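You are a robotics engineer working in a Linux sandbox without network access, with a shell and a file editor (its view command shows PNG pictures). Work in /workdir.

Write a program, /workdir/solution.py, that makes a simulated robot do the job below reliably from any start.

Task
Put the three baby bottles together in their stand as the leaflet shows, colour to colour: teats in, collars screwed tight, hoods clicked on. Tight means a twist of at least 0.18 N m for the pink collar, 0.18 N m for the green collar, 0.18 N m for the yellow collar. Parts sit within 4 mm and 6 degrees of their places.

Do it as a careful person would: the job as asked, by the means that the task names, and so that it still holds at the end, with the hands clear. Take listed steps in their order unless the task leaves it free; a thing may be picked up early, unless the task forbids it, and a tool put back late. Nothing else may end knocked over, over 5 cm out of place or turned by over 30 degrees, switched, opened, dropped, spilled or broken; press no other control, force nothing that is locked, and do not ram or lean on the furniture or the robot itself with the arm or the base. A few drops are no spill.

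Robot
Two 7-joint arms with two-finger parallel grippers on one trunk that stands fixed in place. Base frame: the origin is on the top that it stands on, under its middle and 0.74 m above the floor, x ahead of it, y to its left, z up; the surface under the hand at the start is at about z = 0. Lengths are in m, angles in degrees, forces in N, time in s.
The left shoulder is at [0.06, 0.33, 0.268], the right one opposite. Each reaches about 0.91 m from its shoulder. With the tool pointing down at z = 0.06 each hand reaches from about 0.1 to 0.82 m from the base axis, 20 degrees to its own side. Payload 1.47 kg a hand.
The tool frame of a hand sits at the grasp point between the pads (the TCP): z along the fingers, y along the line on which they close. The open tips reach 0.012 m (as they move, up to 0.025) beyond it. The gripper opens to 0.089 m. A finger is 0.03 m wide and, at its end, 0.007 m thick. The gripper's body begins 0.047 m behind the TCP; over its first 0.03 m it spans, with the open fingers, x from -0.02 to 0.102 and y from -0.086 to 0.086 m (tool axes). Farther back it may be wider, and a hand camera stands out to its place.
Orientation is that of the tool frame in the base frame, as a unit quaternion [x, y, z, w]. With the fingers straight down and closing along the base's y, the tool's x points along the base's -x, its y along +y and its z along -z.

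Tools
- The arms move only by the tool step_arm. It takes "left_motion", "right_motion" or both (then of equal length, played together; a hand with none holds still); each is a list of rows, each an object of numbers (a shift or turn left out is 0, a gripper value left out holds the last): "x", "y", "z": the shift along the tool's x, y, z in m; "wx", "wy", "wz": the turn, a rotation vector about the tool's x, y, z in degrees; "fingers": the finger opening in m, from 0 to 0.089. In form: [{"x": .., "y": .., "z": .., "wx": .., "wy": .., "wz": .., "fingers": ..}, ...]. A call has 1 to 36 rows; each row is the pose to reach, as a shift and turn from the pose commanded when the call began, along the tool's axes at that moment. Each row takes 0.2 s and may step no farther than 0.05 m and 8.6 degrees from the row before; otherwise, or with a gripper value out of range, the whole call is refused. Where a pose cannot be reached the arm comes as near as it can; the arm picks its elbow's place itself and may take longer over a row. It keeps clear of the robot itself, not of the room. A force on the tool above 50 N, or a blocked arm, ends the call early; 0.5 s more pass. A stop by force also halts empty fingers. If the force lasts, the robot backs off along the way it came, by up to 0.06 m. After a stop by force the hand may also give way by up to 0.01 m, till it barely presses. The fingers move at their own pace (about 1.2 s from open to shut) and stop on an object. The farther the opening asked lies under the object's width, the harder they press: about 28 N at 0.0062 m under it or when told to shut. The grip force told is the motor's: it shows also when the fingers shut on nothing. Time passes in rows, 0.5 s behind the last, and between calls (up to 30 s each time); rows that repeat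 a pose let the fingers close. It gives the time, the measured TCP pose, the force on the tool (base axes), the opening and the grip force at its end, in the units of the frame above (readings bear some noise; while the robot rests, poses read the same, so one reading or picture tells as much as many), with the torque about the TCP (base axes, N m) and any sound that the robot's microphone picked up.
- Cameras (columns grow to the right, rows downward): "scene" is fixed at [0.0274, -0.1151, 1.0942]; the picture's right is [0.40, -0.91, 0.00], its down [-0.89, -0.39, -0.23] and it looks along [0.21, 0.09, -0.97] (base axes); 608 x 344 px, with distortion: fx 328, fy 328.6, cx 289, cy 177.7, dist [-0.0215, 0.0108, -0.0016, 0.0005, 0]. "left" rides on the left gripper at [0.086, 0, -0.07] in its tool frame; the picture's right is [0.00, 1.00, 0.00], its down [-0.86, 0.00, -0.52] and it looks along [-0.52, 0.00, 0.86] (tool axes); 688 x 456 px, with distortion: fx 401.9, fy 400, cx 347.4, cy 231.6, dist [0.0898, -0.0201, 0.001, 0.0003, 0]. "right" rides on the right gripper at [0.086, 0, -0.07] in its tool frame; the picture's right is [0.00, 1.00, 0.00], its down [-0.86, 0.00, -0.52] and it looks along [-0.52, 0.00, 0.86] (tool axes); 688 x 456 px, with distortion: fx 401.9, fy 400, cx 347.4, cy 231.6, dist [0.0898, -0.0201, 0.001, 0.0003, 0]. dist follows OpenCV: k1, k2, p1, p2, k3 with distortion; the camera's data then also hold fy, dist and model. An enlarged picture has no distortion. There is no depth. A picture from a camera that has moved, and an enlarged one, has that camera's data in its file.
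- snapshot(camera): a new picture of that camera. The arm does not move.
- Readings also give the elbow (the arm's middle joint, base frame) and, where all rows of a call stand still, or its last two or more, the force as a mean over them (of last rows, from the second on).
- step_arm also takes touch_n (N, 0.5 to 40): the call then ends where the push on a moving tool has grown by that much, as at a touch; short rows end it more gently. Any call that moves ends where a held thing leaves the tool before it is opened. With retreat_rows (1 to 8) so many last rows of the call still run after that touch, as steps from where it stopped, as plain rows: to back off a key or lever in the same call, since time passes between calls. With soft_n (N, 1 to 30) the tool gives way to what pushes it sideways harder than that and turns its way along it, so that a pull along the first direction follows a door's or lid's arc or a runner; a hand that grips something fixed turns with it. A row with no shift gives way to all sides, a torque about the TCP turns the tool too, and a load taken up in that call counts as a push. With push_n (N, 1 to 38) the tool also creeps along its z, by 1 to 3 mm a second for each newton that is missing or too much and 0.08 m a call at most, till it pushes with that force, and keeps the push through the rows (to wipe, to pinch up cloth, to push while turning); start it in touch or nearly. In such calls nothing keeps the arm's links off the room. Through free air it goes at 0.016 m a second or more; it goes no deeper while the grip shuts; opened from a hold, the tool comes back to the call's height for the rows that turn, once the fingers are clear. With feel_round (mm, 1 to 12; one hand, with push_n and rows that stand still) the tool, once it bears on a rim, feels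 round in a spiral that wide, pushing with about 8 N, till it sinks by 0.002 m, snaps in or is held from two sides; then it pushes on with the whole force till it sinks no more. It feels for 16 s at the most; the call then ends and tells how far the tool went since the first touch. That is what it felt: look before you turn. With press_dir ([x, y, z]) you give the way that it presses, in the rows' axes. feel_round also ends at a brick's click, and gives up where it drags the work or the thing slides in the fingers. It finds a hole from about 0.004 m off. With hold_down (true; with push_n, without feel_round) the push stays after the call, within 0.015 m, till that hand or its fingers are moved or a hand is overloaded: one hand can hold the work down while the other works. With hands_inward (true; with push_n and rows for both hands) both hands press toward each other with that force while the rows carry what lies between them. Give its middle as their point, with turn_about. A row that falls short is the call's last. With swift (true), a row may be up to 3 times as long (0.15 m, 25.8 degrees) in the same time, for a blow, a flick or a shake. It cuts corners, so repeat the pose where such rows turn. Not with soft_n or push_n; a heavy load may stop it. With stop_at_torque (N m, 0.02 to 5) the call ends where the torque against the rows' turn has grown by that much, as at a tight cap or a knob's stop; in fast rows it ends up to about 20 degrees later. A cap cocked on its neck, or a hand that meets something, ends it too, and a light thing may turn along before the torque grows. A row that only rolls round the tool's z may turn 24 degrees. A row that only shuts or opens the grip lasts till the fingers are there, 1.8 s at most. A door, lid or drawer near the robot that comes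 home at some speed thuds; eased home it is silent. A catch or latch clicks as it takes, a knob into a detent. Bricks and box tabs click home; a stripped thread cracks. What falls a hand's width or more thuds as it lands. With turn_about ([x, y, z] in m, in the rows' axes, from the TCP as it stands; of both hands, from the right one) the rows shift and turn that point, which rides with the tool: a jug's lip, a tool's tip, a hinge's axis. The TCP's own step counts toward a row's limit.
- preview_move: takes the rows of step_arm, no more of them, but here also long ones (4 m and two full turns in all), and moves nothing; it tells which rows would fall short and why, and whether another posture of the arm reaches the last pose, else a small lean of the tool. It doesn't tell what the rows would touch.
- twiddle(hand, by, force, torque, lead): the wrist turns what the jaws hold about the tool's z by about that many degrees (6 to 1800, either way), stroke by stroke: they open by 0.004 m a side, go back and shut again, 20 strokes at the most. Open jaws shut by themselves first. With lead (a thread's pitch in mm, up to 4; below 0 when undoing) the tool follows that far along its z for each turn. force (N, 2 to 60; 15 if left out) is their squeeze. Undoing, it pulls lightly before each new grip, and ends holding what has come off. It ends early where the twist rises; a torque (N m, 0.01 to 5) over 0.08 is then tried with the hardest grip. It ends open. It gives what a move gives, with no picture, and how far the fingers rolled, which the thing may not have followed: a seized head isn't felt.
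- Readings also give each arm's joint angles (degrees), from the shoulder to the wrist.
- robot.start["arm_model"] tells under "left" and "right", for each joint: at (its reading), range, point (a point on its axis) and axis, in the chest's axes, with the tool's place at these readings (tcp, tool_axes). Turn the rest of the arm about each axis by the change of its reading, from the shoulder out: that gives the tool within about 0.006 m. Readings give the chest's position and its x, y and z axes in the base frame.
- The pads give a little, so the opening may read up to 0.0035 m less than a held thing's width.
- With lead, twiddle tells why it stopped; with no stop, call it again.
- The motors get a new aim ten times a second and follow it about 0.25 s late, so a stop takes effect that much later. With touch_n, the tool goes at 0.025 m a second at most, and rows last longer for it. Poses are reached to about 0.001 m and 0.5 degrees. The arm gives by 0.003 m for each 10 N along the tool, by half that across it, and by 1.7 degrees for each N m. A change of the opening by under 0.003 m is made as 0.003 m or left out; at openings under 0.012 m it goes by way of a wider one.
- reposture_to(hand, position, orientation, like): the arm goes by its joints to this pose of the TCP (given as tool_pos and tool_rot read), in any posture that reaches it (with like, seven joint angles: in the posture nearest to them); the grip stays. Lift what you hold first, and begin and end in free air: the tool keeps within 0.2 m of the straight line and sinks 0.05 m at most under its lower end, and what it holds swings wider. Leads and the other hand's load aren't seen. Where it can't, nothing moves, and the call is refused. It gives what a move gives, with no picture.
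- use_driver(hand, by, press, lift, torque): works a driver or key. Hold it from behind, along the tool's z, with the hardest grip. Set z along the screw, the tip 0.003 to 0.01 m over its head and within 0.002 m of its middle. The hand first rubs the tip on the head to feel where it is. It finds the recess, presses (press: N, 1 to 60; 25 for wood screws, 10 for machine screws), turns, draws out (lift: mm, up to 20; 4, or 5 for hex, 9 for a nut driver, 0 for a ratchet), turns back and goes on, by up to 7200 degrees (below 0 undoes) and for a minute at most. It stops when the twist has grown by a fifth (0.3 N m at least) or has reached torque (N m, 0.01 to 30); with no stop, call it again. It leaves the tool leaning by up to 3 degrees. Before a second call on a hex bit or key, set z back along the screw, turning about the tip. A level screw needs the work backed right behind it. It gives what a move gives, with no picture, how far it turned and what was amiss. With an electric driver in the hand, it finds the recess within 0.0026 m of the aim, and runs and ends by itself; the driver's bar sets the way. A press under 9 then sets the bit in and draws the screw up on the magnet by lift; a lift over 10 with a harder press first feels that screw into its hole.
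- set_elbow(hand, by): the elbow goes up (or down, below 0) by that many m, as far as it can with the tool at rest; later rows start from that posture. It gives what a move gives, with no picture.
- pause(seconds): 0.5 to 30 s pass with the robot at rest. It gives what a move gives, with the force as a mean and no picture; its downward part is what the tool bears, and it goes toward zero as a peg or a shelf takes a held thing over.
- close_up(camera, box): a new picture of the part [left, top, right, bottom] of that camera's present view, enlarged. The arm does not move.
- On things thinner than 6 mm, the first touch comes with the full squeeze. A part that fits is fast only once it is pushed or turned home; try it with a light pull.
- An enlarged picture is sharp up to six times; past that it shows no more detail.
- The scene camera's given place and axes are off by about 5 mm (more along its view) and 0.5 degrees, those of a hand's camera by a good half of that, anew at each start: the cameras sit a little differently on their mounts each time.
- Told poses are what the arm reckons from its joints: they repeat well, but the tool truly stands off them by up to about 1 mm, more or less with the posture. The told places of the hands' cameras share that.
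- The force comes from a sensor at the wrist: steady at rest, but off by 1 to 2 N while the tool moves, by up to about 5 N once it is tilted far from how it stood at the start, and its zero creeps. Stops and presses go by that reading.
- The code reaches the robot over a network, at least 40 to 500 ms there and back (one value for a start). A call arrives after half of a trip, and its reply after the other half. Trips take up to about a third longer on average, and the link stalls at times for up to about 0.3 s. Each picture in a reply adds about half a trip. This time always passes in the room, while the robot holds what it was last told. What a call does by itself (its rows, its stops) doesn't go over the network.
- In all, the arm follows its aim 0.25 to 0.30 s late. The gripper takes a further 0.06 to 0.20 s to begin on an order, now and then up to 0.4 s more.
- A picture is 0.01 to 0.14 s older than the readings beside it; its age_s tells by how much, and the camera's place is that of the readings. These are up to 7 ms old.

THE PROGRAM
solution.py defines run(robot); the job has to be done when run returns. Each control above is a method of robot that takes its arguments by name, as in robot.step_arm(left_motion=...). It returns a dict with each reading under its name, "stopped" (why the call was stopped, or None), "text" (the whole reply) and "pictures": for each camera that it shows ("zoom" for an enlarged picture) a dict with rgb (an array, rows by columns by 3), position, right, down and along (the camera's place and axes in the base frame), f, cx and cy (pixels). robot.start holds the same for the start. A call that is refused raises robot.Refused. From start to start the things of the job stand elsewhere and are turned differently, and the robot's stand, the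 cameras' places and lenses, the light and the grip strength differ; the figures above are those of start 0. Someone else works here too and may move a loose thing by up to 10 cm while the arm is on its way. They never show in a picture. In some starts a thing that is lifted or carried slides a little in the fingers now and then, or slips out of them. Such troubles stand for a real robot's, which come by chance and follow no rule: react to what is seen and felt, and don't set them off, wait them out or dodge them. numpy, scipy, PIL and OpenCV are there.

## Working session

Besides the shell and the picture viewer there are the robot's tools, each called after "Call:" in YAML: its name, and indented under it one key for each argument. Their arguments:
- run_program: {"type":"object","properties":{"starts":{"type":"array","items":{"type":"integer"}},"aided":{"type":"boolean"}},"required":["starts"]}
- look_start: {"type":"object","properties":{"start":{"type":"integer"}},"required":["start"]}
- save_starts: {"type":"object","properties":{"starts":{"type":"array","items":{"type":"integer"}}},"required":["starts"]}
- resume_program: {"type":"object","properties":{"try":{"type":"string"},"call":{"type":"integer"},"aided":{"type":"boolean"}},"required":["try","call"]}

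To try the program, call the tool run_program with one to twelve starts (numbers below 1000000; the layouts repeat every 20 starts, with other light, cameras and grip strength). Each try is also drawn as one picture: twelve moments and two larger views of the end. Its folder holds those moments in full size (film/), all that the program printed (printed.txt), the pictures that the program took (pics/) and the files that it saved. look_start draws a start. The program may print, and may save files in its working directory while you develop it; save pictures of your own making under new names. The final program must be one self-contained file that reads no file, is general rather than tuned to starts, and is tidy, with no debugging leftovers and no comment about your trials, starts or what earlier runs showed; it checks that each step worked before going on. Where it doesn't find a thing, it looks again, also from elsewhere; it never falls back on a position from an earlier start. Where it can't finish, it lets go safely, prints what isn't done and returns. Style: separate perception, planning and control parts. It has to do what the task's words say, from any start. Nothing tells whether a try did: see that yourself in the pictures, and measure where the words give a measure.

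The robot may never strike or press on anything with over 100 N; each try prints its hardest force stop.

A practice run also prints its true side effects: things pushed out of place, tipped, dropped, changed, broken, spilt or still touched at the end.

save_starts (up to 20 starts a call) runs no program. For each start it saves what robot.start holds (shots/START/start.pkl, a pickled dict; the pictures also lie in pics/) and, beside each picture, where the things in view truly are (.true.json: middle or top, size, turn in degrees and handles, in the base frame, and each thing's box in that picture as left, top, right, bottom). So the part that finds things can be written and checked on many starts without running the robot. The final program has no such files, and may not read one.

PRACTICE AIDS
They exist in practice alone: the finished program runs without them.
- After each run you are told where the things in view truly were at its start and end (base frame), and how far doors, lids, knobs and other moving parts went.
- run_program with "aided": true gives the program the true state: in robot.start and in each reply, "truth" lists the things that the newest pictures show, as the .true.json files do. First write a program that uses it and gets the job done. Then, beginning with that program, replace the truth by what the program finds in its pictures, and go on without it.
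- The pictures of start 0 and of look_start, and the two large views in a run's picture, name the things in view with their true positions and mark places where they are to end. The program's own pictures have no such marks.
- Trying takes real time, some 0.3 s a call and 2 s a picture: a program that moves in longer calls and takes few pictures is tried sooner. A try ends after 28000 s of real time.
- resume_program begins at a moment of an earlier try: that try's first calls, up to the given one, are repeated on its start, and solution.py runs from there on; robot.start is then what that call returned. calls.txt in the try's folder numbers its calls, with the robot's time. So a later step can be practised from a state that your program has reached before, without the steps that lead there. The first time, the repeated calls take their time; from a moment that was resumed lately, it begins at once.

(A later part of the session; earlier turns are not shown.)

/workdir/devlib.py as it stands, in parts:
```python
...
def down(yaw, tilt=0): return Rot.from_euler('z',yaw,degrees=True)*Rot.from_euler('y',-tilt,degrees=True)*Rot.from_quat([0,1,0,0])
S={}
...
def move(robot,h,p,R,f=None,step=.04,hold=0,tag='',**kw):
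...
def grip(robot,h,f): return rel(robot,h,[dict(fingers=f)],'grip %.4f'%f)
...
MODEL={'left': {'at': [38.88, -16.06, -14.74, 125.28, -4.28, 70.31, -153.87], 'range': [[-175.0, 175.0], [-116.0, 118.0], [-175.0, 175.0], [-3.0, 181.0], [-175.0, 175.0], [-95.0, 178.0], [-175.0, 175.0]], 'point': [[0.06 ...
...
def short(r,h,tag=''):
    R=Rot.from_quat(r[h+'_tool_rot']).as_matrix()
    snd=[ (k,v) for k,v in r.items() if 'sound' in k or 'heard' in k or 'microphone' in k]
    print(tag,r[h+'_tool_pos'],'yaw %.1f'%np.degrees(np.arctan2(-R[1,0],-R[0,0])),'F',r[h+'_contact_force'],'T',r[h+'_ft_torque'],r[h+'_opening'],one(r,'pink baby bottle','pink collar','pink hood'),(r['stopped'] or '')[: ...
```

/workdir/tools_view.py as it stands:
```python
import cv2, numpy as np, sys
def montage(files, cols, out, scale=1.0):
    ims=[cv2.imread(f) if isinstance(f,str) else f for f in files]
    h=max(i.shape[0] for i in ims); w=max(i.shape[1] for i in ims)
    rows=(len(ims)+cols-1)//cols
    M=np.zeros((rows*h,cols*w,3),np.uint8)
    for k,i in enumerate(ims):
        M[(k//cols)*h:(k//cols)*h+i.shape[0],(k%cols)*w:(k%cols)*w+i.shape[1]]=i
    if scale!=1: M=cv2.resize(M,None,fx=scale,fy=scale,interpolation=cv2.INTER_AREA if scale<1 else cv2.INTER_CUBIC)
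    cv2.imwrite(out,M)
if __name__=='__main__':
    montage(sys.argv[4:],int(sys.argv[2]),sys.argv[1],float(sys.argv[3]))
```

```bash
cd /workdir; d=$(ls -d runs/* | tail -1); echo $d; cut -c1-220 $d/printed.txt | grep -v '^left\|^right\|^chest' | head -9
```

```text
runs/010_start0
up [0.3844, 0.0488, 0.1286] yaw -125.9 F [0.4, 1.2, 3.8] T [-0.03, 0.04, -0.01] 0.0508 bottle [0.385, 0.05] y69 t0 z0.008 | collar [0.385, 0.05] y153 t0 z0.108  
REL grip 0.0600 t 242.7 r [0.3835, 0.0484, 0.1267] yaw -125.9 F [0.7, 0.6, 0.0] T [-0.1, 0.11, -0.01] o 0.0595 0.0  
back [0.3832, 0.0481, 0.1431] yaw -46.0 F [0.1, 0.1, 0.0] T [-0.03, 0.03, -0.02] 0.0595 bottle [0.385, 0.05] y69 t0 z0.008 | collar [0.385, 0.05] y153 t0 z0.109  
REL grip 0.0000 t 248.1 r [0.3833, 0.0481, 0.1432] yaw -46.0 F [0.1, 0.2, 0.2] T [-0.05, 0.05, -0.02] o 0.0424 27.9  
REL grip 0.0454 t 249.6 r [0.3833, 0.048, 0.1431] yaw -46.0 F [0.0, 0.2, 0.3] T [-0.04, 0.01, -0.02] o 0.0451 0.1  
touch [0.3839, 0.0485, 0.1408] yaw -46.0 F [0.0, -0.5, 1.2] T [-0.01, 0.05, -0.02] 0.0456 bottle [0.384, 0.05] y69 t0 z0.008 | collar [0.384, 0.05] y153 t0 z0.108 stopped in row 6 (right hand): the force on the tool chan
REL grip 0.0000 t 253.6 r [0.3839, 0.0478, 0.1413] yaw -46.0 F [0.1, 0.1, 2.1] T [-0.01, 0.06, -0.01] o 0.0424 27.2  
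press [0.3845, 0.049, 0.1405] yaw -45.9 F [-2.0, -3.1, 18.9] T [-0.45, 0.3, 0.0] 0.0424 bottle [0.384, 0.05] y69 t0 z0.007 | collar [0.384, 0.05] y153 t0 z0.107  
turn [0.3843, 0.0501, 0.1403] yaw -53.8 F [-1.4, -3.1, 15.6] T [-0.24, 0.29, 0.03] 0.0424 bottle [0.385, 0.05] y61 t0 z0.007 | collar [0.385, 0.051] y145 t0 z0.107  
```

```bash
cd /workdir; mkdir -p src; cat > src/20_kinematics.py <<'E'
# ----------------------------------------------------------------------------
# Geometry and kinematics
# ----------------------------------------------------------------------------

UP = np.array([0.0, 0.0, 1.0])


def unit(v):
    return v / np.maximum(np.linalg.norm(v, axis=-1, keepdims=True), 1e-12)


def wrap(degrees):
    return (degrees + 180.0) % 360.0 - 180.0


def heading(degrees):
    return np.array([math.cos(math.radians(degrees)), math.sin(math.radians(degrees)), 0.0])


def bearing(v):
    return math.degrees(math.atan2(v[1], v[0]))


def at_height(p, z):
    return np.array([p[0], p[1], z])


def flat_distance(a, b):
    return math.hypot(a[0] - b[0], a[1] - b[1])


def turns(axis, radians):
    """Rotation matrices about one axis, one for each angle."""
    k = np.array([[0, -axis[2], axis[1]], [axis[2], 0, -axis[0]], [-axis[1], axis[0], 0]])
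    a = np.asarray(radians, float)[..., None, None]
    return np.eye(3) + np.sin(a) * k + (1 - np.cos(a)) * (k @ k)


def rotation(vector):
    return Rotation.from_rotvec(vector).as_matrix()


def rotation_vector(matrix):
    return Rotation.from_matrix(matrix).as_rotvec()


def tool_axes(yaw, tilt=0.0):
    """Fingers down, camera looking toward `yaw`; `tilt` swings the fingers that way too."""
    return turns(UP, math.radians(yaw)) @ turns((0, 1, 0), math.radians(180.0 - tilt))


def yaw_of(axes):
    return bearing(axes[:, 1]) - 90.0


def tip_reach(opening):
    """How far the finger tips reach beyond the TCP; they move on an arc."""
    return math.sqrt(0.055 ** 2 - (opening / 2 - 0.009) ** 2) - 0.030


class Kinematics:
    """One arm: ball shoulder, elbow, and a wrist whose last axis is set off to one side."""

    def __init__(self, model, chest):
        self.low, self.high = np.array(model["range"], float).T
        self.points = np.array(model["point"], float) + chest
        self.axes = unit(np.array(model["axis"], float))
        self.tool = np.eye(4)
        self.tool[:3, :3] = Rotation.from_matrix(np.array(model["tool_axes"]).T).as_matrix()
        self.tool[:3, 3] = np.array(model["tcp"]) + chest
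        straight = self.links(-np.array(model["at"]))[0]
        self.points = np.einsum("jab,jb->ja", straight[:7, :3, :3], self.points) + straight[:7, :3, 3]
        self.axes = np.einsum("jab,jb->ja", straight[:7, :3, :3], self.axes)
        self.tool = straight[7]
        self.shoulder, self.elbow, self.wrist = self.points[1], self.points[3], self.points[5]

    def links(self, joints):
        """For each posture, the motions of the seven links from the straight arm, then the tool's frame."""
        angles = np.radians(np.atleast_2d(joints))
        frames = np.empty((len(angles), 8, 4, 4))
        frame, step = np.eye(4), np.tile(np.eye(4), (len(angles), 1, 1))
        for j in range(7):
            step[:, :3, :3] = turns(self.axes[j], angles[:, j])
            step[:, :3, 3] = self.points[j] - step[:, :3, :3] @ self.points[j]
            frame = frames[:, j] = frame @ step
        frames[:, 7] = frame @ self.tool
        return frames

    def pose(self, joints):
        frame = self.links(joints)[0, 7]
        return frame[:3, 3], frame[:3, :3]

    def solve(self, position, axes, step=3.0):
        """All postures for a tool pose, with the last joint sampled over its range."""
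        q7 = np.radians(np.arange(self.low[6] + 6, self.high[6] - 5, step))
        last = axes @ self.tool[:3, :3].T
        link6 = last @ turns(self.axes[6], -q7)
        wrist = position + last @ (self.points[6] - self.tool[:3, 3]) + link6 @ (self.wrist - self.points[6])
        span = wrist - self.shoulder
        upper, fore = self.elbow - self.shoulder, self.wrist - self.elbow
        a, b = upper @ fore, upper @ np.cross(self.axes[3], fore)
        cosine = ((span ** 2).sum(1) - upper @ upper - fore @ fore) / 2 / math.hypot(a, b)
        q4 = math.atan2(b, a) + np.arccos(np.clip(cosine, -1, 1))
        bend = turns(self.axes[3], q4)
        line0, line = unit(upper + bend @ fore), unit(span)
        forearm0 = bend @ self.axes[4]
        along = (forearm0 * line0).sum(1, keepdims=True)
        across0 = forearm0 - along * line0
        axis6 = link6 @ self.axes[5]
        lean = (axis6 * line).sum(1, keepdims=True)
        e1 = unit(axis6 - lean * line)
        swivel = -along * lean / np.maximum(np.linalg.norm(across0, axis=1, keepdims=True)
                                            * np.sqrt(np.maximum(1 - lean ** 2, 0)), 1e-9)
        valid = (np.abs(cosine) < 1) & (np.abs(swivel[:, 0]) < 1)
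        frame0 = np.stack([line0, unit(across0), np.cross(line0, unit(across0))], 2)
        signs = np.sign(self.axes[[0, 2, 4], 2])
        found = []
        for side in (1, -1):
            across = swivel * e1 + side * np.sqrt(np.maximum(1 - swivel ** 2, 0)) * np.cross(line, e1)
            link3 = np.stack([line, across, np.cross(line, across)], 2) @ frame0.transpose(0, 2, 1)
            rest = (link3 @ bend).transpose(0, 2, 1) @ link6
            q5 = np.arctan2(-rest[:, 0, 1], rest[:, 1, 1]) * signs[2]
            q6 = np.arctan2(-rest[:, 2, 0], rest[:, 2, 2])
            for flip in (1, -1):
                q1 = np.arctan2(flip * link3[:, 1, 2], flip * link3[:, 0, 2]) * signs[0]
                q2 = flip * np.arccos(np.clip(link3[:, 2, 2], -1, 1))
                q3 = np.arctan2(flip * link3[:, 2, 1], -flip * link3[:, 2, 0]) * signs[1]
                found.append(np.degrees(np.stack([q1, q2, q3, q4, q5, q6, q7], 1))[valid])
        found = np.concatenate(found)
        return found[self.room(found) > 1.0]

    def room(self, joints):
        """Degrees left to the nearest joint limit."""
        return np.minimum(joints - self.low, self.high - joints).min(-1)

    def follow(self, joints, position, axes):
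        """The posture for a nearby tool pose with the least joint motion, or None."""
        joints = np.array(joints, float)
        for _ in range(12):
            frames = self.links(joints)[0]
            tcp = frames[7, :3, 3]
            error = np.r_[position - tcp, 0.3 * rotation_vector(axes @ frames[7, :3, :3].T)]
            if np.linalg.norm(error) < 3e-4:
                return joints if self.room(joints) > 0.5 else None
            joint_axes = np.einsum("jab,jb->ja", frames[:7, :3, :3], self.axes)
            points = np.einsum("jab,jb->ja", frames[:7, :3, :3], self.points) + frames[:7, :3, 3]
            jacobian = np.r_[np.cross(joint_axes, tcp - points).T, 0.3 * joint_axes.T]
            change = np.degrees(jacobian.T @ np.linalg.solve(jacobian @ jacobian.T + 1e-5 * np.eye(6), error))
            joints += change * min(1.0, 20.0 / np.abs(change).max())
        return None


E
cat > src/00_head.py <<'E'
"""Puts three baby bottles together in their stand: bottles, teats, collars, hoods."""

import itertools
import math
from dataclasses import dataclass, field

import cv2
import numpy as np
from scipy.spatial.transform import Rotation

E
cat src/00_head.py src/20_kinematics.py > tmp/k.py; cat >> tmp/k.py <<'E'
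if __name__=='__main__':
  import pickle,time
  np.set_printoptions(precision=1,suppress=True,linewidth=200)
  s=pickle.load(open('/workdir/shots/0/start.pkl','rb'))
  for h in ('left','right'):
    K=Kinematics(s['arm_model'][h],np.array(s['chest position']))
    p,R=K.pose(s[h+'_joint angles']); print(p*1000,s[h+'_tool_pos'])
    for p,R in (([.4,.05,.07],tool_axes(150)),([.376,.049,.07],tool_axes(0,76))):
        t=time.time(); Q=K.solve(np.array(p),R,10); t=time.time()-t
        F=K.links(Q)[:,7]; print(len(Q),t,np.abs(F[:,:3,3]-p).max(),np.abs(F[:,:3,:3]-R).max())
    L=K.links(Q)
    for q,l in zip(Q,L):
        if abs(q[0])<120: print(q,(l[3]@np.r_[K.elbow,1])[:3]*100,(l[5]@np.r_[K.wrist,1])[:3]*100)
E
python3 tmp/k.py
```

```text
[426.9 178.5 274.5] [0.427, 0.1787, 0.2742]
34 0.0005052089691162109 8.655951236179182e-05 0.0001980463911196884
70 0.0003349781036376953 8.610313036749861e-05 0.00018237511278992868
[  77.5   51.7    0.1  139.3   75.2  -78.7 -169. ] [11.7  7.4 40.8] [11.8  6.3  5.7]
[ -17.  -100.9  128.   149.4   78.9    8.8 -129. ] [-19.7  20.8  18.1] [12.5 10.8  8.3]
[ -21.9  -93.5  127.6  151.7   64.7    0.8 -119. ] [-19.4  18.3  21.8] [12.8 11.5  9.4]
[ -23.3  -90.6  126.4  153.8   52.3   -1.8 -109. ] [-19.2  17.5  23.4] [13.  12.1 10.6]
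[-23.8 -89.  124.5 155.6  39.9  -3.1 -99. ] [-19.1  17.2  24.3] [13.4 12.4 11.8]
[-23.9 -88.  122.2 156.9  27.4  -3.8 -89. ] [-19.  17.  25.] [13.7 12.5 13.1]
[-24.  -87.4 119.4 157.8  14.6  -4.2 -79. ] [-19.   16.9  25.6] [14.  12.4 14.4]
[-24.1 -87.  116.4 158.1   1.8  -4.3 -69. ] [-18.9  16.7  26. ] [14.3 12.  15.6]
[-24.3 -86.6 113.5 157.9 -11.1  -4.3 -59. ] [-18.8  16.5  26.4] [14.6 11.4 16.8]
[-24.7 -86.2 110.7 157.2 -23.9  -4.  -49. ] [-18.6  16.2  26.9] [14.9 10.6 17.8]
[-25.4 -85.6 108.2 156.  -36.5  -3.4 -39. ] [-18.4  15.9  27.4] [15.1  9.7 18.7]
[-26.3 -84.4 106.3 154.3 -48.9  -2.3 -29. ] [-18.   15.5  28.2] [15.3  8.6 19.4]
[-27.5 -82.2 105.  152.3 -61.3  -0.1 -19. ] [-17.5  15.   29.4] [15.4  7.4 19.9]
[-29.8 -76.4 105.1 150.1 -74.5   5.3  -9. ] [-16.5  14.3  32.3] [15.5  6.1 20.3]
[-32.6 111.8  56.  156.9 152.6 128.9 -89. ] [30.3 43.4 13.2] [13.7 12.5 13.1]
[-27.3 103.1  60.1 157.8 165.3 132.5 -79. ] [32.9 41.8 17.6] [14.  12.4 14.4]
[ -19.2   86.8   66.5  157.9 -168.9  133.   -59. ] [35.3 38.1 26.3] [14.6 11.4 16.8]
[ -15.2   77.9   68.6  157.2 -156.1  130.1  -49. ] [35.3 35.9 31.1] [14.9 10.6 17.8]
[ -10.6   67.3   69.4  156.  -143.5  124.5  -39. ] [34.2 33.2 36.4] [15.1  9.7 18.7]
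[  -3.8   53.7   67.3  154.3 -131.1  114.9  -29. ] [31.1 29.8 42.5] [15.3  8.6 19.4]
[  11.    35.3   56.5  152.3 -118.7   98.6  -19. ] [24.1 25.  49. ] [15.4  7.4 20. ]
[  81.9   20.1  -11.1  150.1 -105.5   69.4   -9. ] [ 9.1 18.4 52.5] [15.5  6.1 20.3]
[ -41.8  -77.1  134.7  139.3  104.8  -24.6 -169. ] [-13.4  10.6  29.7] [11.8  6.3  5.7]
[ -98.1  -20.1  168.9  150.1 -105.5   69.4   -9. ] [ 9.1 18.4 52.5] [15.5  6.1 20.3]
[ -26.1 -110.    98.8  140.  -101.   -27.5   31. ] [-16.2  16.3  16. ] [15.2  1.  19.3]
[ -28.2 -102.1  101.   137.6 -113.4  -20.5   41. ] [-16.6  15.   19.7] [15.  -0.1 18.5]
[ -29.4  -98.9  102.7  135.4 -123.7  -17.9   51. ] [-16.5  14.4  21.1] [14.8 -1.  17.6]
[ -30.4  -97.   104.6  133.4 -133.3  -16.6   61. ] [-16.4  14.   21.9] [14.5 -1.8 16.5]
[ -31.2  -95.6  106.6  131.8 -142.7  -15.8   71. ] [-16.2  13.7  22.4] [14.2 -2.3 15.4]
[ -31.9  -94.5  108.7  130.4 -151.8  -15.4   81. ] [-16.1  13.4  22.8] [13.9 -2.6 14.1]
[ -32.5  -93.5  111.   129.3 -160.8  -15.1   91. ] [-15.9  13.2  23.1] [13.6 -2.7 12.8]
[ -33.   -92.6  113.4  128.7 -169.8  -14.9  101. ] [-15.8  13.1  23.4] [13.3 -2.6 11.6]
[-33.9 -90.7 118.3 128.6 172.3 -14.9 121. ] [-15.7  12.8  23.9] [12.7 -1.6  9.2]
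[-34.4 -89.7 120.7 129.1 163.3 -15.  131. ] [-15.6  12.7  24.3] [12.4 -0.8  8.1]
[-34.8 -88.7 123.  130.1 154.3 -15.3 141. ] [-15.6  12.6  24.6] [12.2  0.1  7.2]
[-35.2 -87.5 125.3 131.3 145.2 -15.7 151. ] [-15.5  12.5  25.1] [12.   1.2  6.5]
[-35.8 -86.1 127.5 132.9 135.9 -16.4 161. ] [-15.4  12.4  25.6] [11.9  2.4  6. ]
[ 423.3 -187.   305.3] [0.423, -0.1874, 0.3051]
33 0.00035119056701660156 0.00018448558859734954 0.00029875891421606335
54 0.00030493736267089844 0.00015121190582095823 0.0002454106118790293
[-10.5 116.8  70.1 140.1 159.1 132.6 -89. ] [ 31.8 -32.8  12. ] [13.7 -2.7 13.1]
[ -7.1 107.6  71.3 140.7 172.2 135.  -79. ] [ 33.8 -31.5  16.3] [14.  -2.6 14.4]
[  -1.1   89.7   72.3  140.3 -161.6  133.3  -59. ] [ 35.4 -28.6  25.3] [14.6 -1.6 16.8]
[   2.5   79.5   71.4  139.2 -148.5  128.9  -49. ] [ 34.9 -26.8  30.5] [14.9 -0.8 17.8]
[   7.8   66.8   68.   137.7 -135.   120.9  -39. ] [ 32.8 -24.4  36.5] [15.1  0.1 18.7]
[  18.6   49.6   58.1  135.7 -120.5  106.5  -29. ] [ 27.5 -21.1  43.7] [15.3  1.2 19.4]
[  69.4   28.6    6.   133.3 -101.    74.6  -19. ] [ 12.1 -15.4  50. ] [15.4  2.4 20. ]
[-110.6  -28.6 -174.   133.3 -101.    74.6  -19. ] [ 12.1 -15.4  50. ] [15.4  2.4 20. ]
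[ -39.4 -108.6   94.   111.7 -129.5  -33.3   61. ] [-12.  -11.4  17.1] [14.5 11.6 16.6]
[ -40.4 -103.6   98.2  109.8 -141.1  -30.2   71. ] [-12.2 -10.7  19.2] [14.2 12.1 15.4]
[ -41.4  -99.9  102.   108.3 -152.2  -28.4   81. ] [-12.1 -10.2  20.7] [13.9 12.4 14.1]
[ -42.4  -96.7  105.8  107.3 -163.   -27.4   91. ] [-12.   -9.8  22. ] [13.6 12.5 12.8]
[ -43.4  -93.9  109.5  106.7 -173.6  -26.9  101. ] [-11.7  -9.4  23.1] [13.3 12.4 11.6]
[-45.7 -88.5 117.1 107.2 165.1 -27.2 121. ] [-11.2  -8.7  25.2] [12.7 11.4  9.2]
[-47.1 -85.5 121.1 108.1 154.3 -28.1 131. ] [-10.7  -8.4  26.4] [12.4 10.6  8.1]
[-48.9 -82.3 125.3 109.5 143.3 -29.8 141. ] [-10.1  -8.   27.7] [12.2  9.7  7.2]
[-51.5 -78.3 130.  111.3 131.8 -32.5 151. ] [-9.1 -7.5 29.4] [12.   8.6  6.5]
[-56.1 -72.9 136.4 113.5 119.2 -37.6 161. ] [-7.2 -6.8 31.8] [11.9  7.4  6. ]
[ -21.5 -108.5  115.2  135.3   62.5   20.8 -119. ] [-17.4 -18.7  15.4] [12.7 -1.8  9.4]
[ -25.1 -100.1  115.7  137.3   47.7   13.8 -109. ] [-17.8 -16.7  19.4] [13.  -2.3 10.6]
[-27.  -95.1 115.2 139.   34.1  10.3 -99. ] [-17.7 -15.6  22. ] [13.4 -2.6 11.8]
[-28.4 -91.4 114.  140.1  20.9   8.5 -89. ] [-17.4 -14.9  23.9] [13.7 -2.7 13.1]
[-29.5 -88.4 112.6 140.7   7.8   7.6 -79. ] [-17.1 -14.3  25.6] [14.  -2.6 14.4]
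[-30.6 -85.6 111.  140.8  -5.3   7.6 -69. ] [-16.8 -13.8  27.2] [14.3 -2.2 15.6]
[-31.9 -82.7 109.6 140.3 -18.3   8.2 -59. ] [-16.3 -13.3  28.8] [14.6 -1.6 16.8]
[-33.4 -79.2 108.7 139.2 -31.5   9.9 -49. ] [-15.6 -12.8  30.6] [14.8 -0.8 17.8]
[-35.4 -74.6 108.7 137.7 -45.   12.9 -39. ] [-14.5 -12.3  33. ] [15.1  0.1 18.7]
[-38.7 -67.3 110.7 135.7 -59.4  18.9 -29. ] [-12.6 -11.8  36.4] [15.3  1.2 19.4]
[-49.6 -49.4 122.  133.3 -79.   36.4 -19. ] [ -6.2 -11.8  43.8] [15.4  2.4 20. ]
```

```bash
cd /workdir; cat > mk.sh <<'E'
#!/bin/bash
cat /workdir/src/00_head.py /workdir/src/20_kinematics.py /workdir/devlib.py - > /workdir/solution.py
E
cat >> devlib.py <<'E'
KIN={h:Kinematics(MODEL[h],np.array([0,0,.268])) for h in MODEL}
def best(h,p,M):
    K=KIN[h]; Q=K.solve(np.array(p,float),M,1.); L=K.links(Q)
    e=(L[:,3]@np.r_[K.elbow,1])[:,2]
    return Q[np.argmax(e-.001*abs(Q[:,2])-.001*np.maximum(0,abs(Q[:,0])-90))]
def go(robot,h,p,yaw,tilt=0):
    M=tool_axes(yaw,tilt); q=best(h,p,M)
    S['r']=robot.reposture_to(hand=h,position=[float(a) for a in p],orientation=Rot.from_matrix(M).as_quat().tolist(),like=q.tolist())
    print('GO',h,np.round(p,3),q.round(0),S['r'][h+'_joint angles'],S['r']['time'],S['r']['stopped'] or '')
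E
./mk.sh <<'E'
def run(robot):
    h='right'
    S['r']=robot.pause(seconds=.5)
    def L(tag,h='right',**k): r=line(robot,h,quiet=True,**k); short(r,h,tag); return r
    L('up',z=-.003); grip(robot,h,.06); L('back',z=-.1,n=4)
    go(robot,h,[.40,-.25,.25],-170)
    c=np.array([.3843,.0495,.07])
    go(robot,'left',[.33,.05,.26],0,76)
    grip(robot,'left',.07)
    go(robot,h,[.28,-.20,.27],90,55)
    robot.snapshot(camera=h)
    go(robot,h,[.17,-.20,.3],90,55)
    robot.snapshot(camera=h)
    go(robot,h,[.45,-.15,.3],150,55)
    robot.snapshot(camera=h)
    go(robot,h,[.40,-.25,.25],-170)
    M=down(0,76); z=M.as_matrix()[:,2]
    move(robot,'left',c-z*.065+[0,0,.1],M)
    move(robot,'left',c-z*.065,M)
    robot.snapshot(camera='left')
    move(robot,'left',c-z*.004,M,touch_n=8)
    grip(robot,'left',0)
    robot.snapshot(camera='left')
    go(robot,h,[c[0],c[1],.25],205)
    robot.snapshot(camera=h)
    move(robot,h,[c[0],c[1],.13],down(205),touch_n=8)
    grip(robot,h,0)
    robot.snapshot(camera=h)
    for k in range(10):
        r=L('turn',wz=5,n=1); print('     L',r['left_contact_force'],r['left_ft_torque'])
        if r['right_ft_torque'][2]>.3: break
    robot.snapshot(camera='left')
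    robot.snapshot(camera='scene')
E
```

```text
(no output)
```

Call:
resume_program:
  try: "009_start0"
  call: 136
  aided: true

```text
start 0: the program crashed; ended at 255 s after 10 calls; force stops 0; side effects: none; picture: runs/011_start0/film.png
truly, at the start (base frame, m): bottle stand middle [0.382, -0.042, 0.02], turned -91.0 degrees; pink baby bottle middle [0.235, 0.206, 0.056], turned -88.0 degrees; teat middle [0.531, 0.361, 0.019], turned 77.0 degrees; green baby bottle middle [0.379, 0.311, 0.056], turned -175.0 degrees; teat middle [0.442, 0.194, 0.019], turned -152.0 degrees; yellow baby bottle middle [0.556, 0.029, 0.056], turned 120.0 degrees; teat middle [0.332, 0.149, 0.019], turned 33.0 degrees; pink collar middle [0.285, -0.427, 0.009], turned -132.0 degrees; pink hood middle [0.53, -0.126, 0.023], turned 146.0 degrees; green collar middle [0.201, -0.281, 0.009], turned -172.0 degrees; green hood middle [0.216, -0.186, 0.023], turned -163.0 degrees; yellow collar middle [0.248, 0.047, 0.009], turned 124.0 degrees; yellow hood middle [0.318, -0.275, 0.023], turned 10.0 degrees; leaflet middle [0.711, -0.004, 0.133], turned -89.0 degrees
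truly, at the end (base frame, m): bottle stand middle [0.383, -0.041, 0.02], turned -91.0 degrees; pink baby bottle middle [0.385, 0.05, 0.064], turned 69.0 degrees; teat middle [0.531, 0.361, 0.019], turned 77.0 degrees; green baby bottle middle [0.379, 0.311, 0.056], turned -175.0 degrees; teat middle [0.384, 0.05, 0.135], turned -17.0 degrees; yellow baby bottle middle [0.556, 0.029, 0.056], turned 120.0 degrees; teat middle [0.332, 0.149, 0.019], turned 33.0 degrees; pink collar middle [0.385, 0.05, 0.117], turned 153.0 degrees; pink hood middle [0.53, -0.126, 0.023], turned 146.0 degrees; green collar middle [0.201, -0.281, 0.009], turned -172.0 degrees; green hood middle [0.216, -0.186, 0.023], turned -163.0 degrees; yellow collar middle [0.248, 0.047, 0.009], turned 124.0 degrees; leaflet middle [0.711, -0.004, 0.133], turned -89.0 degrees
up [0.3844, 0.0488, 0.1286] yaw -125.9 F [0.4, 1.0, 3.8] T [-0.01, 0.03, -0.01] 0.0508 bottle [0.385, 0.05] y69 t0 z0.008 | collar [0.385, 0.05] y153 t0 z0.108  
REL grip 0.0600 t 242.2 r [0.3837, 0.0483, 0.1267] yaw -125.9 F [0.2, 0.5, 0.0] T [-0.08, 0.05, -0.01] o 0.0595 0.0  
back [0.3838, 0.0475, 0.2264] yaw -125.9 F [0.4, 0.0, 0.1] T [-0.01, 0.07, -0.01] 0.0595 bottle [0.385, 0.05] y69 t0 z0.008 | collar [0.385, 0.05] y153 t0 z0.109  
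GO right [ 0.4  -0.25  0.25] [ 13. -24.   1. 137.   0.  67.   3.] [12.3, -24.6, 0.9, 137.1, 0.3, 67.3, 3.0] 246.5 
GO left [0.33 0.05 0.26] [ 65. -24.  13. 158. -85.  67. -47.] [63.0, -23.9, 15.0, 158.3, -84.9, 66.8, -46.9] 249.1 
REL grip 0.0700 t 250.5 l [0.3299, 0.0498, 0.2601] yaw -0.0 F [0.0, 0.0, -0.5] T [-0.04, -0.02, 0.03] o 0.0703 0.0  
GO right [ 0.28 -0.2   0.27] [ -20.  -10.   -1.  148. -129.  -77. -140.] [-16.4, -10.3, -4.8, 147.8, -128.9, -76.3, -139.4] 254.7 
Traceback (most recent call last):
  File "solution.py", line 276, in run
    go(robot,h,[.17,-.20,.3],90,55)
    ~~^^^^^^^^^^^^^^^^^^^^^^^^^^^^^
  File "solution.py", line 263, in go
    S['r']=robot.reposture_to(hand=h,position=[float(a) for a in p],orientation=Rot.from_matrix(M).as_quat().tolist(),like=q.tolist())
           ~~~~~~~~~~~~~~~~~~^^^^^^^^^^^^^^^^^^^^^^^^^^^^^^^^^^^^^^^^^^^^^^^^^^^^^^^^^^^^^^^^^^^^^^^^^^^^^^^^^^^^^^^^^^^^^^^^^^^^^^^^^
Refused: it found no way there; nothing moved
```

```bash
cd /workdir; d=$(ls -d runs/* | tail -1); echo $d; cut -c1-220 $d/printed.txt | grep -v '^left\|^right\|^chest' | head -20;  python3 tools_view.py tmp/a.png 3 .9 $(ls $d/pics/*.png | tail -n 9)
```

```text
runs/011_start0
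up [0.3844, 0.0488, 0.1286] yaw -125.9 F [0.4, 1.0, 3.8] T [-0.01, 0.03, -0.01] 0.0508 bottle [0.385, 0.05] y69 t0 z0.008 | collar [0.385, 0.05] y153 t0 z0.108  
REL grip 0.0600 t 242.2 r [0.3837, 0.0483, 0.1267] yaw -125.9 F [0.2, 0.5, 0.0] T [-0.08, 0.05, -0.01] o 0.0595 0.0  
back [0.3838, 0.0475, 0.2264] yaw -125.9 F [0.4, 0.0, 0.1] T [-0.01, 0.07, -0.01] 0.0595 bottle [0.385, 0.05] y69 t0 z0.008 | collar [0.385, 0.05] y153 t0 z0.109  
GO right [ 0.4  -0.25  0.25] [ 13. -24.   1. 137.   0.  67.   3.] [12.3, -24.6, 0.9, 137.1, 0.3, 67.3, 3.0] 246.5 
GO left [0.33 0.05 0.26] [ 65. -24.  13. 158. -85.  67. -47.] [63.0, -23.9, 15.0, 158.3, -84.9, 66.8, -46.9] 249.1 
REL grip 0.0700 t 250.5 l [0.3299, 0.0498, 0.2601] yaw -0.0 F [0.0, 0.0, -0.5] T [-0.04, -0.02, 0.03] o 0.0703 0.0  
GO right [ 0.28 -0.2   0.27] [ -20.  -10.   -1.  148. -129.  -77. -140.] [-16.4, -10.3, -4.8, 147.8, -128.9, -76.3, -139.4] 254.7 
Traceback (most recent call last):
  File "solution.py", line 276, in run
    go(robot,h,[.17,-.20,.3],90,55)
    ~~^^^^^^^^^^^^^^^^^^^^^^^^^^^^^
  File "solution.py", line 263, in go
    S['r']=robot.reposture_to(hand=h,position=[float(a) for a in p],orientation=Rot.from_matrix(M).as_quat().tolist(),like=q.tolist())
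           ~~~~~~~~~~~~~~~~~~^^^^^^^^^^^^^^^^^^^^^^^^^^^^^^^^^^^^^^^^^^^^^^^^^^^^^^^^^^^^^^^^^^^^^^^^^^^^^^^^^^^^^^^^^^^^^^^^^^^^^^^^^
```

View /workdir/tmp/a.png

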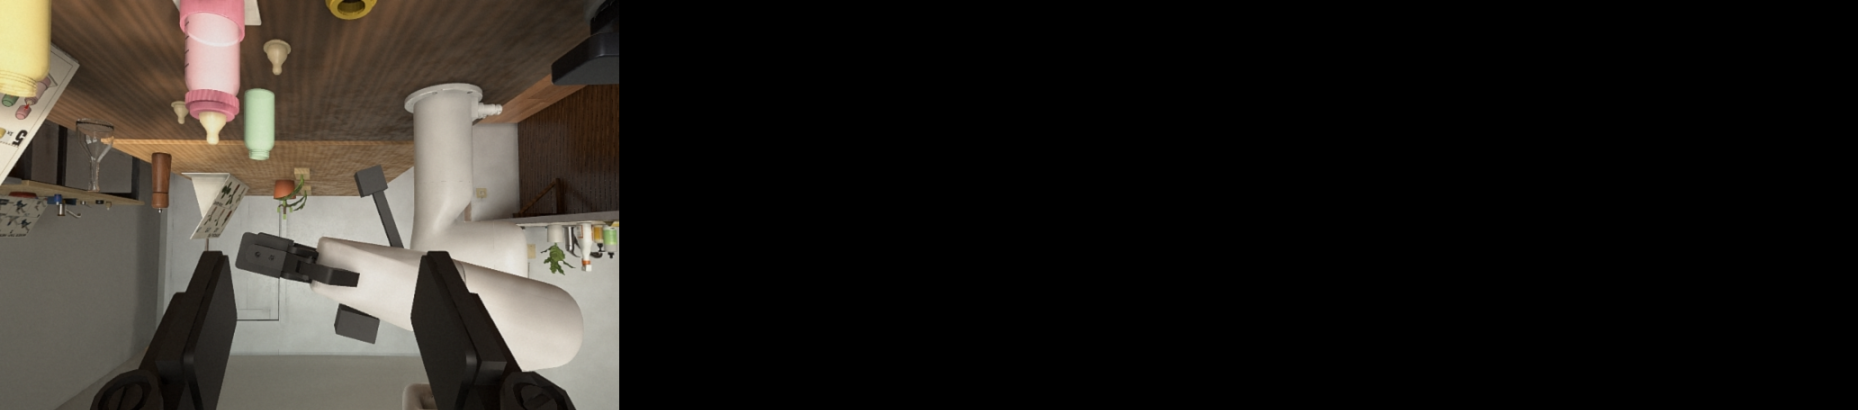

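```bash
cd /workdir; ./mk.sh <<'E'
def run(robot):
    S['r']=robot.start
    import pickle
    go(robot,'left',[.40,.20,.25],180)
    go(robot,'right',[.42,-.20,.36],-120)
    go(robot,'right',[.42,-.14,.40],100,55)
    log=[]
    for yaw,f in ((180,.089),(90,.089),(90,.05),(270,.062)):
        go(robot,'left',[.40,.20,.25],yaw); grip(robot,'left',f)
        r=robot.snapshot(camera='right'); log.append((S['r'],r['pictures']['right']))
    pickle.dump(log,open('log.pkl','wb'))
E
```

```text
(no output)
```

Call:
run_program:
  starts: [0]

```text
start 0: the program ran to its end; ended at 26 s after 15 calls; force stops 0; side effects: none; picture: runs/012_start0/film.png
truly, at the start (base frame, m): bottle stand middle [0.382, -0.042, 0.02], turned -91.0 degrees; pink baby bottle middle [0.235, 0.206, 0.056], turned -88.0 degrees; teat middle [0.531, 0.361, 0.019], turned 77.0 degrees; green baby bottle middle [0.379, 0.311, 0.056], turned -175.0 degrees; teat middle [0.442, 0.194, 0.019], turned -152.0 degrees; yellow baby bottle middle [0.556, 0.029, 0.056], turned 120.0 degrees; teat middle [0.332, 0.149, 0.019], turned 33.0 degrees; pink collar middle [0.285, -0.427, 0.009], turned -132.0 degrees; pink hood middle [0.53, -0.126, 0.023], turned 146.0 degrees; green collar middle [0.201, -0.281, 0.009], turned -172.0 degrees; green hood middle [0.216, -0.186, 0.023], turned -163.0 degrees; yellow collar middle [0.248, 0.047, 0.009], turned 124.0 degrees; yellow hood middle [0.318, -0.275, 0.023], turned 10.0 degrees; leaflet middle [0.711, -0.004, 0.133], turned -89.0 degrees
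truly, at the end (base frame, m): bottle stand middle [0.382, -0.042, 0.02], turned -91.0 degrees; pink baby bottle middle [0.235, 0.206, 0.056], turned -88.0 degrees; teat middle [0.531, 0.361, 0.019], turned 77.0 degrees; green baby bottle middle [0.379, 0.311, 0.056], turned -175.0 degrees; teat middle [0.442, 0.194, 0.019], turned -152.0 degrees; yellow baby bottle middle [0.556, 0.029, 0.056], turned 120.0 degrees; teat middle [0.332, 0.149, 0.019], turned 33.0 degrees; pink collar middle [0.285, -0.427, 0.009], turned -132.0 degrees; pink hood middle [0.53, -0.126, 0.023], turned 146.0 degrees; green collar middle [0.201, -0.281, 0.009], turned -172.0 degrees; green hood middle [0.216, -0.186, 0.023], turned -163.0 degrees; yellow collar middle [0.248, 0.047, 0.009], turned 124.0 degrees; yellow hood middle [0.318, -0.275, 0.023], turned 10.0 degrees; leaflet middle [0.711, -0.004, 0.133], turned -89.0 degrees
GO left [0.4  0.2  0.25] [ 21. -21.  -0. 134.  -0.  67.  21.] [19.9, -21.2, 0.9, 134.3, 0.4, 66.9, 20.6] 4.3 
GO right [ 0.42 -0.2   0.36] [ 20. -18.  -0. 114.  -0.  84. -40.] [20.4, -18.1, -0.6, 113.6, -0.1, 84.5, -40.1] 7.2 
GO right [ 0.42 -0.14  0.4 ] [ -5. -16.   3. 119.  54.  92.  72.] [-3.1, -15.8, 1.4, 119.0, 53.6, 91.9, 72.4] 10.3 
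GO left [0.4  0.2  0.25] [ 21. -21.  -0. 134.  -0.  67.  21.] [19.9, -21.1, 0.9, 134.3, 0.4, 66.9, 20.5] 11.3 
REL grip 0.0890 t 12.3 l [0.4005, 0.1996, 0.2499] yaw 179.9 F [0.3, -0.1, 0.3] T [0.02, 0.03, 0.0] o 0.0888 0.0  
GO left [0.4  0.2  0.25] [ 21. -21.  -0. 134.  -0.  67. -69.] [21.3, -21.3, -0.3, 134.5, -0.1, 66.7, -68.9] 15.4 
REL grip 0.0890 t 16.4 l [0.4002, 0.1998, 0.2495] yaw 90.2 F [-0.1, -0.1, -0.1] T [0.01, -0.02, 0.01] o 0.0888 0.1  
GO left [0.4  0.2  0.25] [ 21. -21.  -0. 134.  -0.  67. -69.] [21.3, -21.3, -0.4, 134.5, -0.1, 66.7, -68.8] 17.8 
REL grip 0.0500 t 19.4 l [0.4002, 0.1998, 0.2494] yaw 90.2 F [-0.3, 0.0, 0.0] T [0.0, -0.04, 0.01] o 0.0499 0.0  
GO left [0.4  0.2  0.25] [ 21. -21.  -0. 134.  -0.  67. 111.] [21.5, -21.3, -0.5, 134.5, -0.2, 66.7, 110.9] 24.3 
REL grip 0.0620 t 25.7 l [0.4001, 0.1998, 0.2495] yaw -90.0 F [-0.2, 0.0, -0.1] T [-0.01, -0.03, 0.0] o 0.0619 0.1
```

```bash
cd /workdir; cat > tmp/ortho.py <<'E'
import pickle,glob,cv2,numpy as np,sys
sys.path.insert(0,'/workdir')
from scipy.spatial.transform import Rotation as Rot
import tools_view as tv
d=sorted(glob.glob('/workdir/runs/*'))[-1]
out=[]
for k,(r,c) in enumerate(pickle.load(open(d+'/log.pkl','rb'))):
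    p=np.array(r['left_tool_pos']); R=Rot.from_quat(r['left_tool_rot']).as_matrix()
    ax=0 if k==0 else 1
    a,s=np.meshgrid(np.arange(-.13,.13,.0005),np.arange(.31,-.04,-.0005))
    P=p+a[...,None]*R[:,ax]-s[...,None]*R[:,2]
    X=(P-c['position'])@np.array([c['right'],c['down'],c['along']]).T
    K=np.array([[c['f'],0,c['cx']],[0,c['fy'],c['cy']],[0,0,1]])
    uv=cv2.projectPoints(X.reshape(-1,3),np.zeros(3),np.zeros(3),K,c['dist'])[0].reshape(*a.shape,2).astype(np.float32)
    im=cv2.remap(np.ascontiguousarray(c['rgb'][...,::-1]),uv,None,cv2.INTER_CUBIC)
    im=(255*(im/255.)**.7).astype(np.uint8)
    for v in range(-12,13,2):
        x=int((v/100+.13)/.0005); im[:,x:x+1]=(im[:,x:x+1]*.6+np.array([0,0,100])).astype(np.uint8); cv2.putText(im,str(v),(x,12),0,.4,(0,255,255))
    for v in range(-2,31,2):
        y=int((.31-v/100)/.0005); im[y:y+1]=(im[y:y+1]*.6+np.array([0,0,100])).astype(np.uint8); cv2.putText(im,str(v),(0,y),0,.4,(0,255,255))
    out.append(im)
tv.montage(out[:3],3,'/workdir/tmp/a.png')
E
python3 tmp/ortho.py
```

```text
(no output)
```

View /workdir/tmp/a.png

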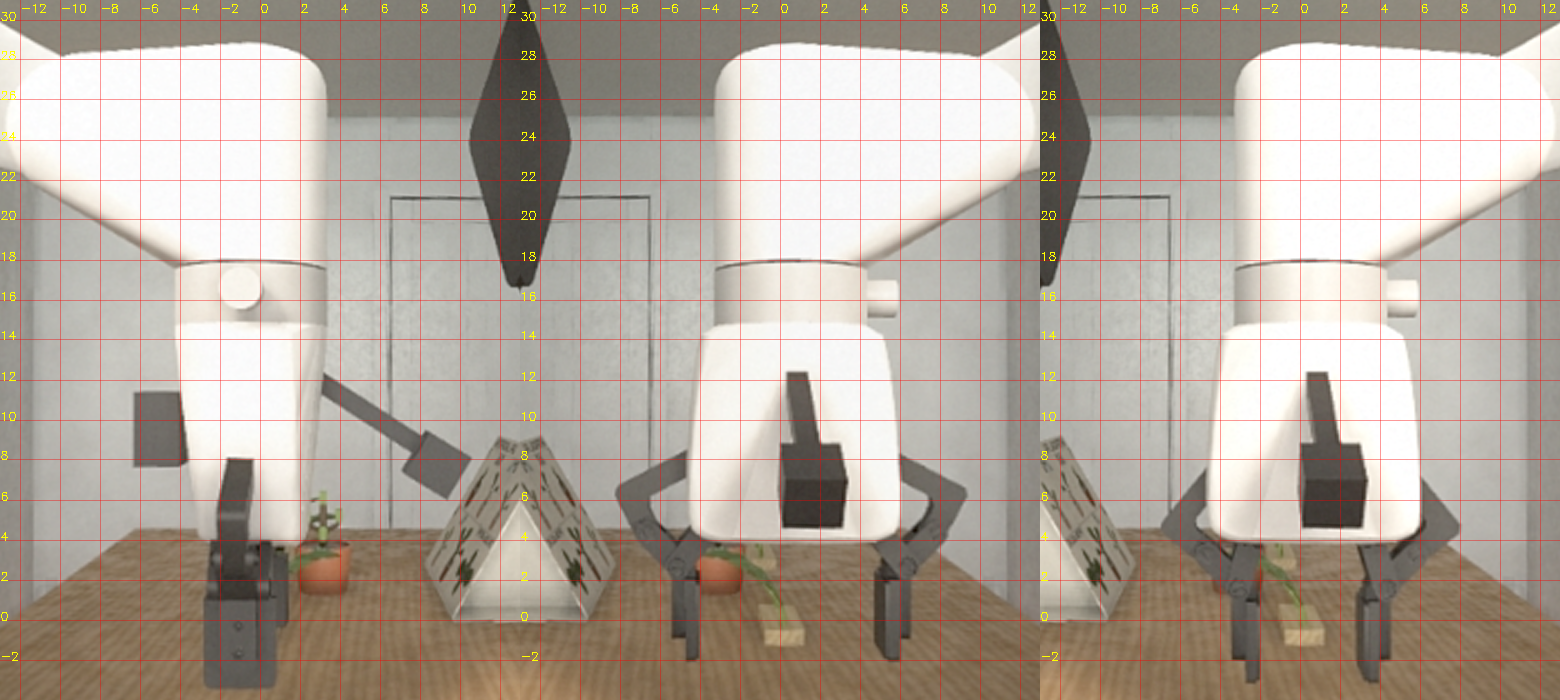

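```bash
cd /workdir; ./mk.sh <<'E'
def run(robot):
    h='right'
    S['r']=robot.pause(seconds=.5)
    def L(tag,h='right',**k): r=line(robot,h,quiet=True,**k); short(r,h,tag); return r
    L('up',z=-.003); grip(robot,h,.06); L('back',z=-.1,n=4)
    go(robot,h,[.40,-.25,.25],-170)
    c=np.array([.3843,.0495,.075])
    go(robot,'left',[.33,.05,.26],180,-74)
    grip(robot,'left',.07)
    M=down(180,-74); z=M.as_matrix()[:,2]
    move(robot,'left',c-z*.065+[0,0,.1],M)
    move(robot,'left',c-z*.065,M)
    robot.snapshot(camera='left')
    move(robot,'left',c-z*.006,M,touch_n=8)
    grip(robot,'left',0)
    robot.snapshot(camera='left')
    go(robot,h,[c[0],c[1],.27],180)
    for yaw in (180,200,215,230,160,145,130):
        print(yaw,robot.preview_move(right_motion=[dict(wz=180-yaw),dict(wz=180-yaw,z=.138)])['text'])
    move(robot,h,[c[0],c[1],.27],down(200))
    robot.snapshot(camera=h)
    move(robot,h,[c[0],c[1],.132],down(200),touch_n=8)
    grip(robot,h,0)
    robot.snapshot(camera=h)
    for k in range(8):
        r=L('turn',wz=5,n=1); print('     L',r['left_contact_force'],r['left_ft_torque'])
        if r['right_ft_torque'][2]>.3: break
    robot.snapshot(camera='left')
    robot.close_up(camera='scene',box=[220,90,380,200])
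E
```

```text
(no output)
```

Call:
resume_program:
  try: "009_start0"
  call: 136
  aided: true

```text
start 0: the program ran to its end; ended at 279 s after 29 calls; force stops 0; side effects: feed bottle pink is still touched; feed collar pink is still touched; picture: runs/013_start0/film.png
truly, at the start (base frame, m): bottle stand middle [0.382, -0.042, 0.02], turned -91.0 degrees; pink baby bottle middle [0.235, 0.206, 0.056], turned -88.0 degrees; teat middle [0.531, 0.361, 0.019], turned 77.0 degrees; green baby bottle middle [0.379, 0.311, 0.056], turned -175.0 degrees; teat middle [0.442, 0.194, 0.019], turned -152.0 degrees; yellow baby bottle middle [0.556, 0.029, 0.056], turned 120.0 degrees; teat middle [0.332, 0.149, 0.019], turned 33.0 degrees; pink collar middle [0.285, -0.427, 0.009], turned -132.0 degrees; pink hood middle [0.53, -0.126, 0.023], turned 146.0 degrees; green collar middle [0.201, -0.281, 0.009], turned -172.0 degrees; green hood middle [0.216, -0.186, 0.023], turned -163.0 degrees; yellow collar middle [0.248, 0.047, 0.009], turned 124.0 degrees; yellow hood middle [0.318, -0.275, 0.023], turned 10.0 degrees; leaflet middle [0.711, -0.004, 0.133], turned -89.0 degrees
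truly, at the end (base frame, m): bottle stand middle [0.383, -0.041, 0.02], turned -91.0 degrees; pink baby bottle middle [0.384, 0.05, 0.064], turned 68.0 degrees; teat middle [0.531, 0.361, 0.019], turned 77.0 degrees; green baby bottle middle [0.379, 0.311, 0.056], turned -175.0 degrees; teat middle [0.384, 0.05, 0.135], turned -18.0 degrees; yellow baby bottle middle [0.556, 0.029, 0.056], turned 120.0 degrees; teat middle [0.332, 0.149, 0.019], turned 33.0 degrees; pink collar middle [0.384, 0.05, 0.117], turned 152.0 degrees; pink hood middle [0.53, -0.126, 0.023], turned 146.0 degrees; green collar middle [0.201, -0.281, 0.009], turned -172.0 degrees; green hood middle [0.216, -0.186, 0.023], turned -163.0 degrees; yellow hood middle [0.318, -0.275, 0.023], turned 10.0 degrees; leaflet middle [0.711, -0.004, 0.133], turned -89.0 degrees
up [0.3844, 0.0488, 0.1286] yaw -125.9 F [0.4, 1.0, 3.8] T [-0.01, 0.03, -0.01] 0.0508 bottle [0.385, 0.05] y69 t0 z0.008 | collar [0.385, 0.05] y153 t0 z0.108  
REL grip 0.0600 t 242.2 r [0.3837, 0.0483, 0.1267] yaw -125.9 F [0.2, 0.5, 0.0] T [-0.08, 0.05, -0.01] o 0.0595 0.0  
back [0.3838, 0.0475, 0.2264] yaw -125.9 F [0.4, 0.0, 0.1] T [-0.01, 0.07, -0.01] 0.0595 bottle [0.385, 0.05] y69 t0 z0.008 | collar [0.385, 0.05] y153 t0 z0.109  
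GO right [ 0.4  -0.25  0.25] [ 13. -24.   1. 137.   0.  67.   3.] [12.3, -24.6, 0.9, 137.1, 0.3, 67.3, 3.0] 246.5 
GO left [0.33 0.05 0.26] [ 68. -25.   9. 158. -85.  67. 131.] [66.3, -24.7, 10.9, 158.0, -84.0, 66.1, 131.0] 250.3 
REL grip 0.0700 t 251.7 l [0.3303, 0.0501, 0.26] yaw 179.8 F [-0.2, 0.1, -0.3] T [-0.05, 0.0, 0.02] o 0.0703 0.0  
MOVE  [0.3218 0.0495 0.1929] t 252.8 l [0.3219, 0.0492, 0.1931] yaw -179.6 F [-0.1, 0.0, -0.1] T [-0.06, 0.03, 0.03] o 0.0703 0.0  
MOVE  [0.3218 0.0495 0.0929] t 254.2 l [0.3218, 0.0493, 0.0933] yaw -179.4 F [0.2, -0.1, -0.3] T [-0.04, 0.03, 0.04] o 0.0703 0.1  
MOVE  [0.3785 0.0495 0.0767] t 257.8 l [0.3788, 0.05, 0.0756] yaw 178.6 F [-0.5, -0.2, -0.3] T [-0.04, -0.01, 0.05] o 0.0703 0.0  
REL grip 0.0000 t 260.3 l [0.3786, 0.0503, 0.0756] yaw 178.3 F [-0.2, -0.2, 0.2] T [-0.03, 0.05, 0.05] o 0.0512 27.2  
GO right [0.384 0.05  0.27 ] [ 57.   4.  -8. 105.   1.  71.  49.] [49.8, 4.1, -0.6, 105.2, 0.3, 70.7, 49.1] 263.3 
180 every row is in reach
200 every row is in reach
215 every row is in reach
230 every row is in reach
160 every row is in reach
145 every row is in reach
130 every row is in reach
MOVE  [0.3843 0.0495 0.27  ] t 267.3 r [0.3839, 0.0512, 0.2702] yaw -159.9 F [0.3, 0.1, -0.1] T [-0.03, 0.06, -0.02] o 0.0595 0.0  
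MOVE  [0.3843 0.0495 0.132 ] t 274.0 r [0.3844, 0.049, 0.1321] yaw -159.9 F [0.1, 0.5, -0.1] T [-0.07, 0.03, -0.02] o 0.0595 0.1  
REL grip 0.0000 t 276.1 r [0.3843, 0.0491, 0.1321] yaw -159.9 F [0.0, 0.5, -0.3] T [-0.11, 0.0, -0.06] o 0.0508 27.0  
turn [0.3847, 0.0492, 0.132] yaw -164.4 F [0.1, -0.3, 1.1] T [0.01, 0.11, 0.4] 0.0508 bottle [0.384, 0.05] y68 t0 z0.008 | collar [0.384, 0.05] y152 t0 z0.108  
     L [0.3, 0.4, -0.3] [-0.12, 0.04, -0.41]
```

```bash
cd /workdir; d=$(ls -d runs/* | tail -1); echo $d; cut -c1-250 $d/printed.txt | grep -v '^left\|^right\|^chest' | head -22 | tail -n +5;  python3 tools_view.py tmp/a.png 3 .8 $(ls $d/pics/*.png | tail -n 6); tail -1 $d/calls.txt
```

```text
runs/013_start0
GO left [0.33 0.05 0.26] [ 68. -25.   9. 158. -85.  67. 131.] [66.3, -24.7, 10.9, 158.0, -84.0, 66.1, 131.0] 250.3 
REL grip 0.0700 t 251.7 l [0.3303, 0.0501, 0.26] yaw 179.8 F [-0.2, 0.1, -0.3] T [-0.05, 0.0, 0.02] o 0.0703 0.0  
MOVE  [0.3218 0.0495 0.1929] t 252.8 l [0.3219, 0.0492, 0.1931] yaw -179.6 F [-0.1, 0.0, -0.1] T [-0.06, 0.03, 0.03] o 0.0703 0.0  
MOVE  [0.3218 0.0495 0.0929] t 254.2 l [0.3218, 0.0493, 0.0933] yaw -179.4 F [0.2, -0.1, -0.3] T [-0.04, 0.03, 0.04] o 0.0703 0.1  
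MOVE  [0.3785 0.0495 0.0767] t 257.8 l [0.3788, 0.05, 0.0756] yaw 178.6 F [-0.5, -0.2, -0.3] T [-0.04, -0.01, 0.05] o 0.0703 0.0  
REL grip 0.0000 t 260.3 l [0.3786, 0.0503, 0.0756] yaw 178.3 F [-0.2, -0.2, 0.2] T [-0.03, 0.05, 0.05] o 0.0512 27.2  
GO right [0.384 0.05  0.27 ] [ 57.   4.  -8. 105.   1.  71.  49.] [49.8, 4.1, -0.6, 105.2, 0.3, 70.7, 49.1] 263.3 
180 every row is in reach
200 every row is in reach
215 every row is in reach
230 every row is in reach
160 every row is in reach
145 every row is in reach
130 every row is in reach
MOVE  [0.3843 0.0495 0.27  ] t 267.3 r [0.3839, 0.0512, 0.2702] yaw -159.9 F [0.3, 0.1, -0.1] T [-0.03, 0.06, -0.02] o 0.0595 0.0  
MOVE  [0.3843 0.0495 0.132 ] t 274.0 r [0.3844, 0.049, 0.1321] yaw -159.9 F [0.1, 0.5, -0.1] T [-0.07, 0.03, -0.02] o 0.0595 0.1  
REL grip 0.0000 t 276.1 r [0.3843, 0.0491, 0.1321] yaw -159.9 F [0.0, 0.5, -0.3] T [-0.11, 0.0, -0.06] o 0.0508 27.0  
turn [0.3847, 0.0492, 0.132] yaw -164.4 F [0.1, -0.3, 1.1] T [0.01, 0.11, 0.4] 0.0508 bottle [0.384, 0.05] y68 t0 z0.008 | collar [0.384, 0.05] y152 t0 z0.108  
165 278.8 s close_up
```

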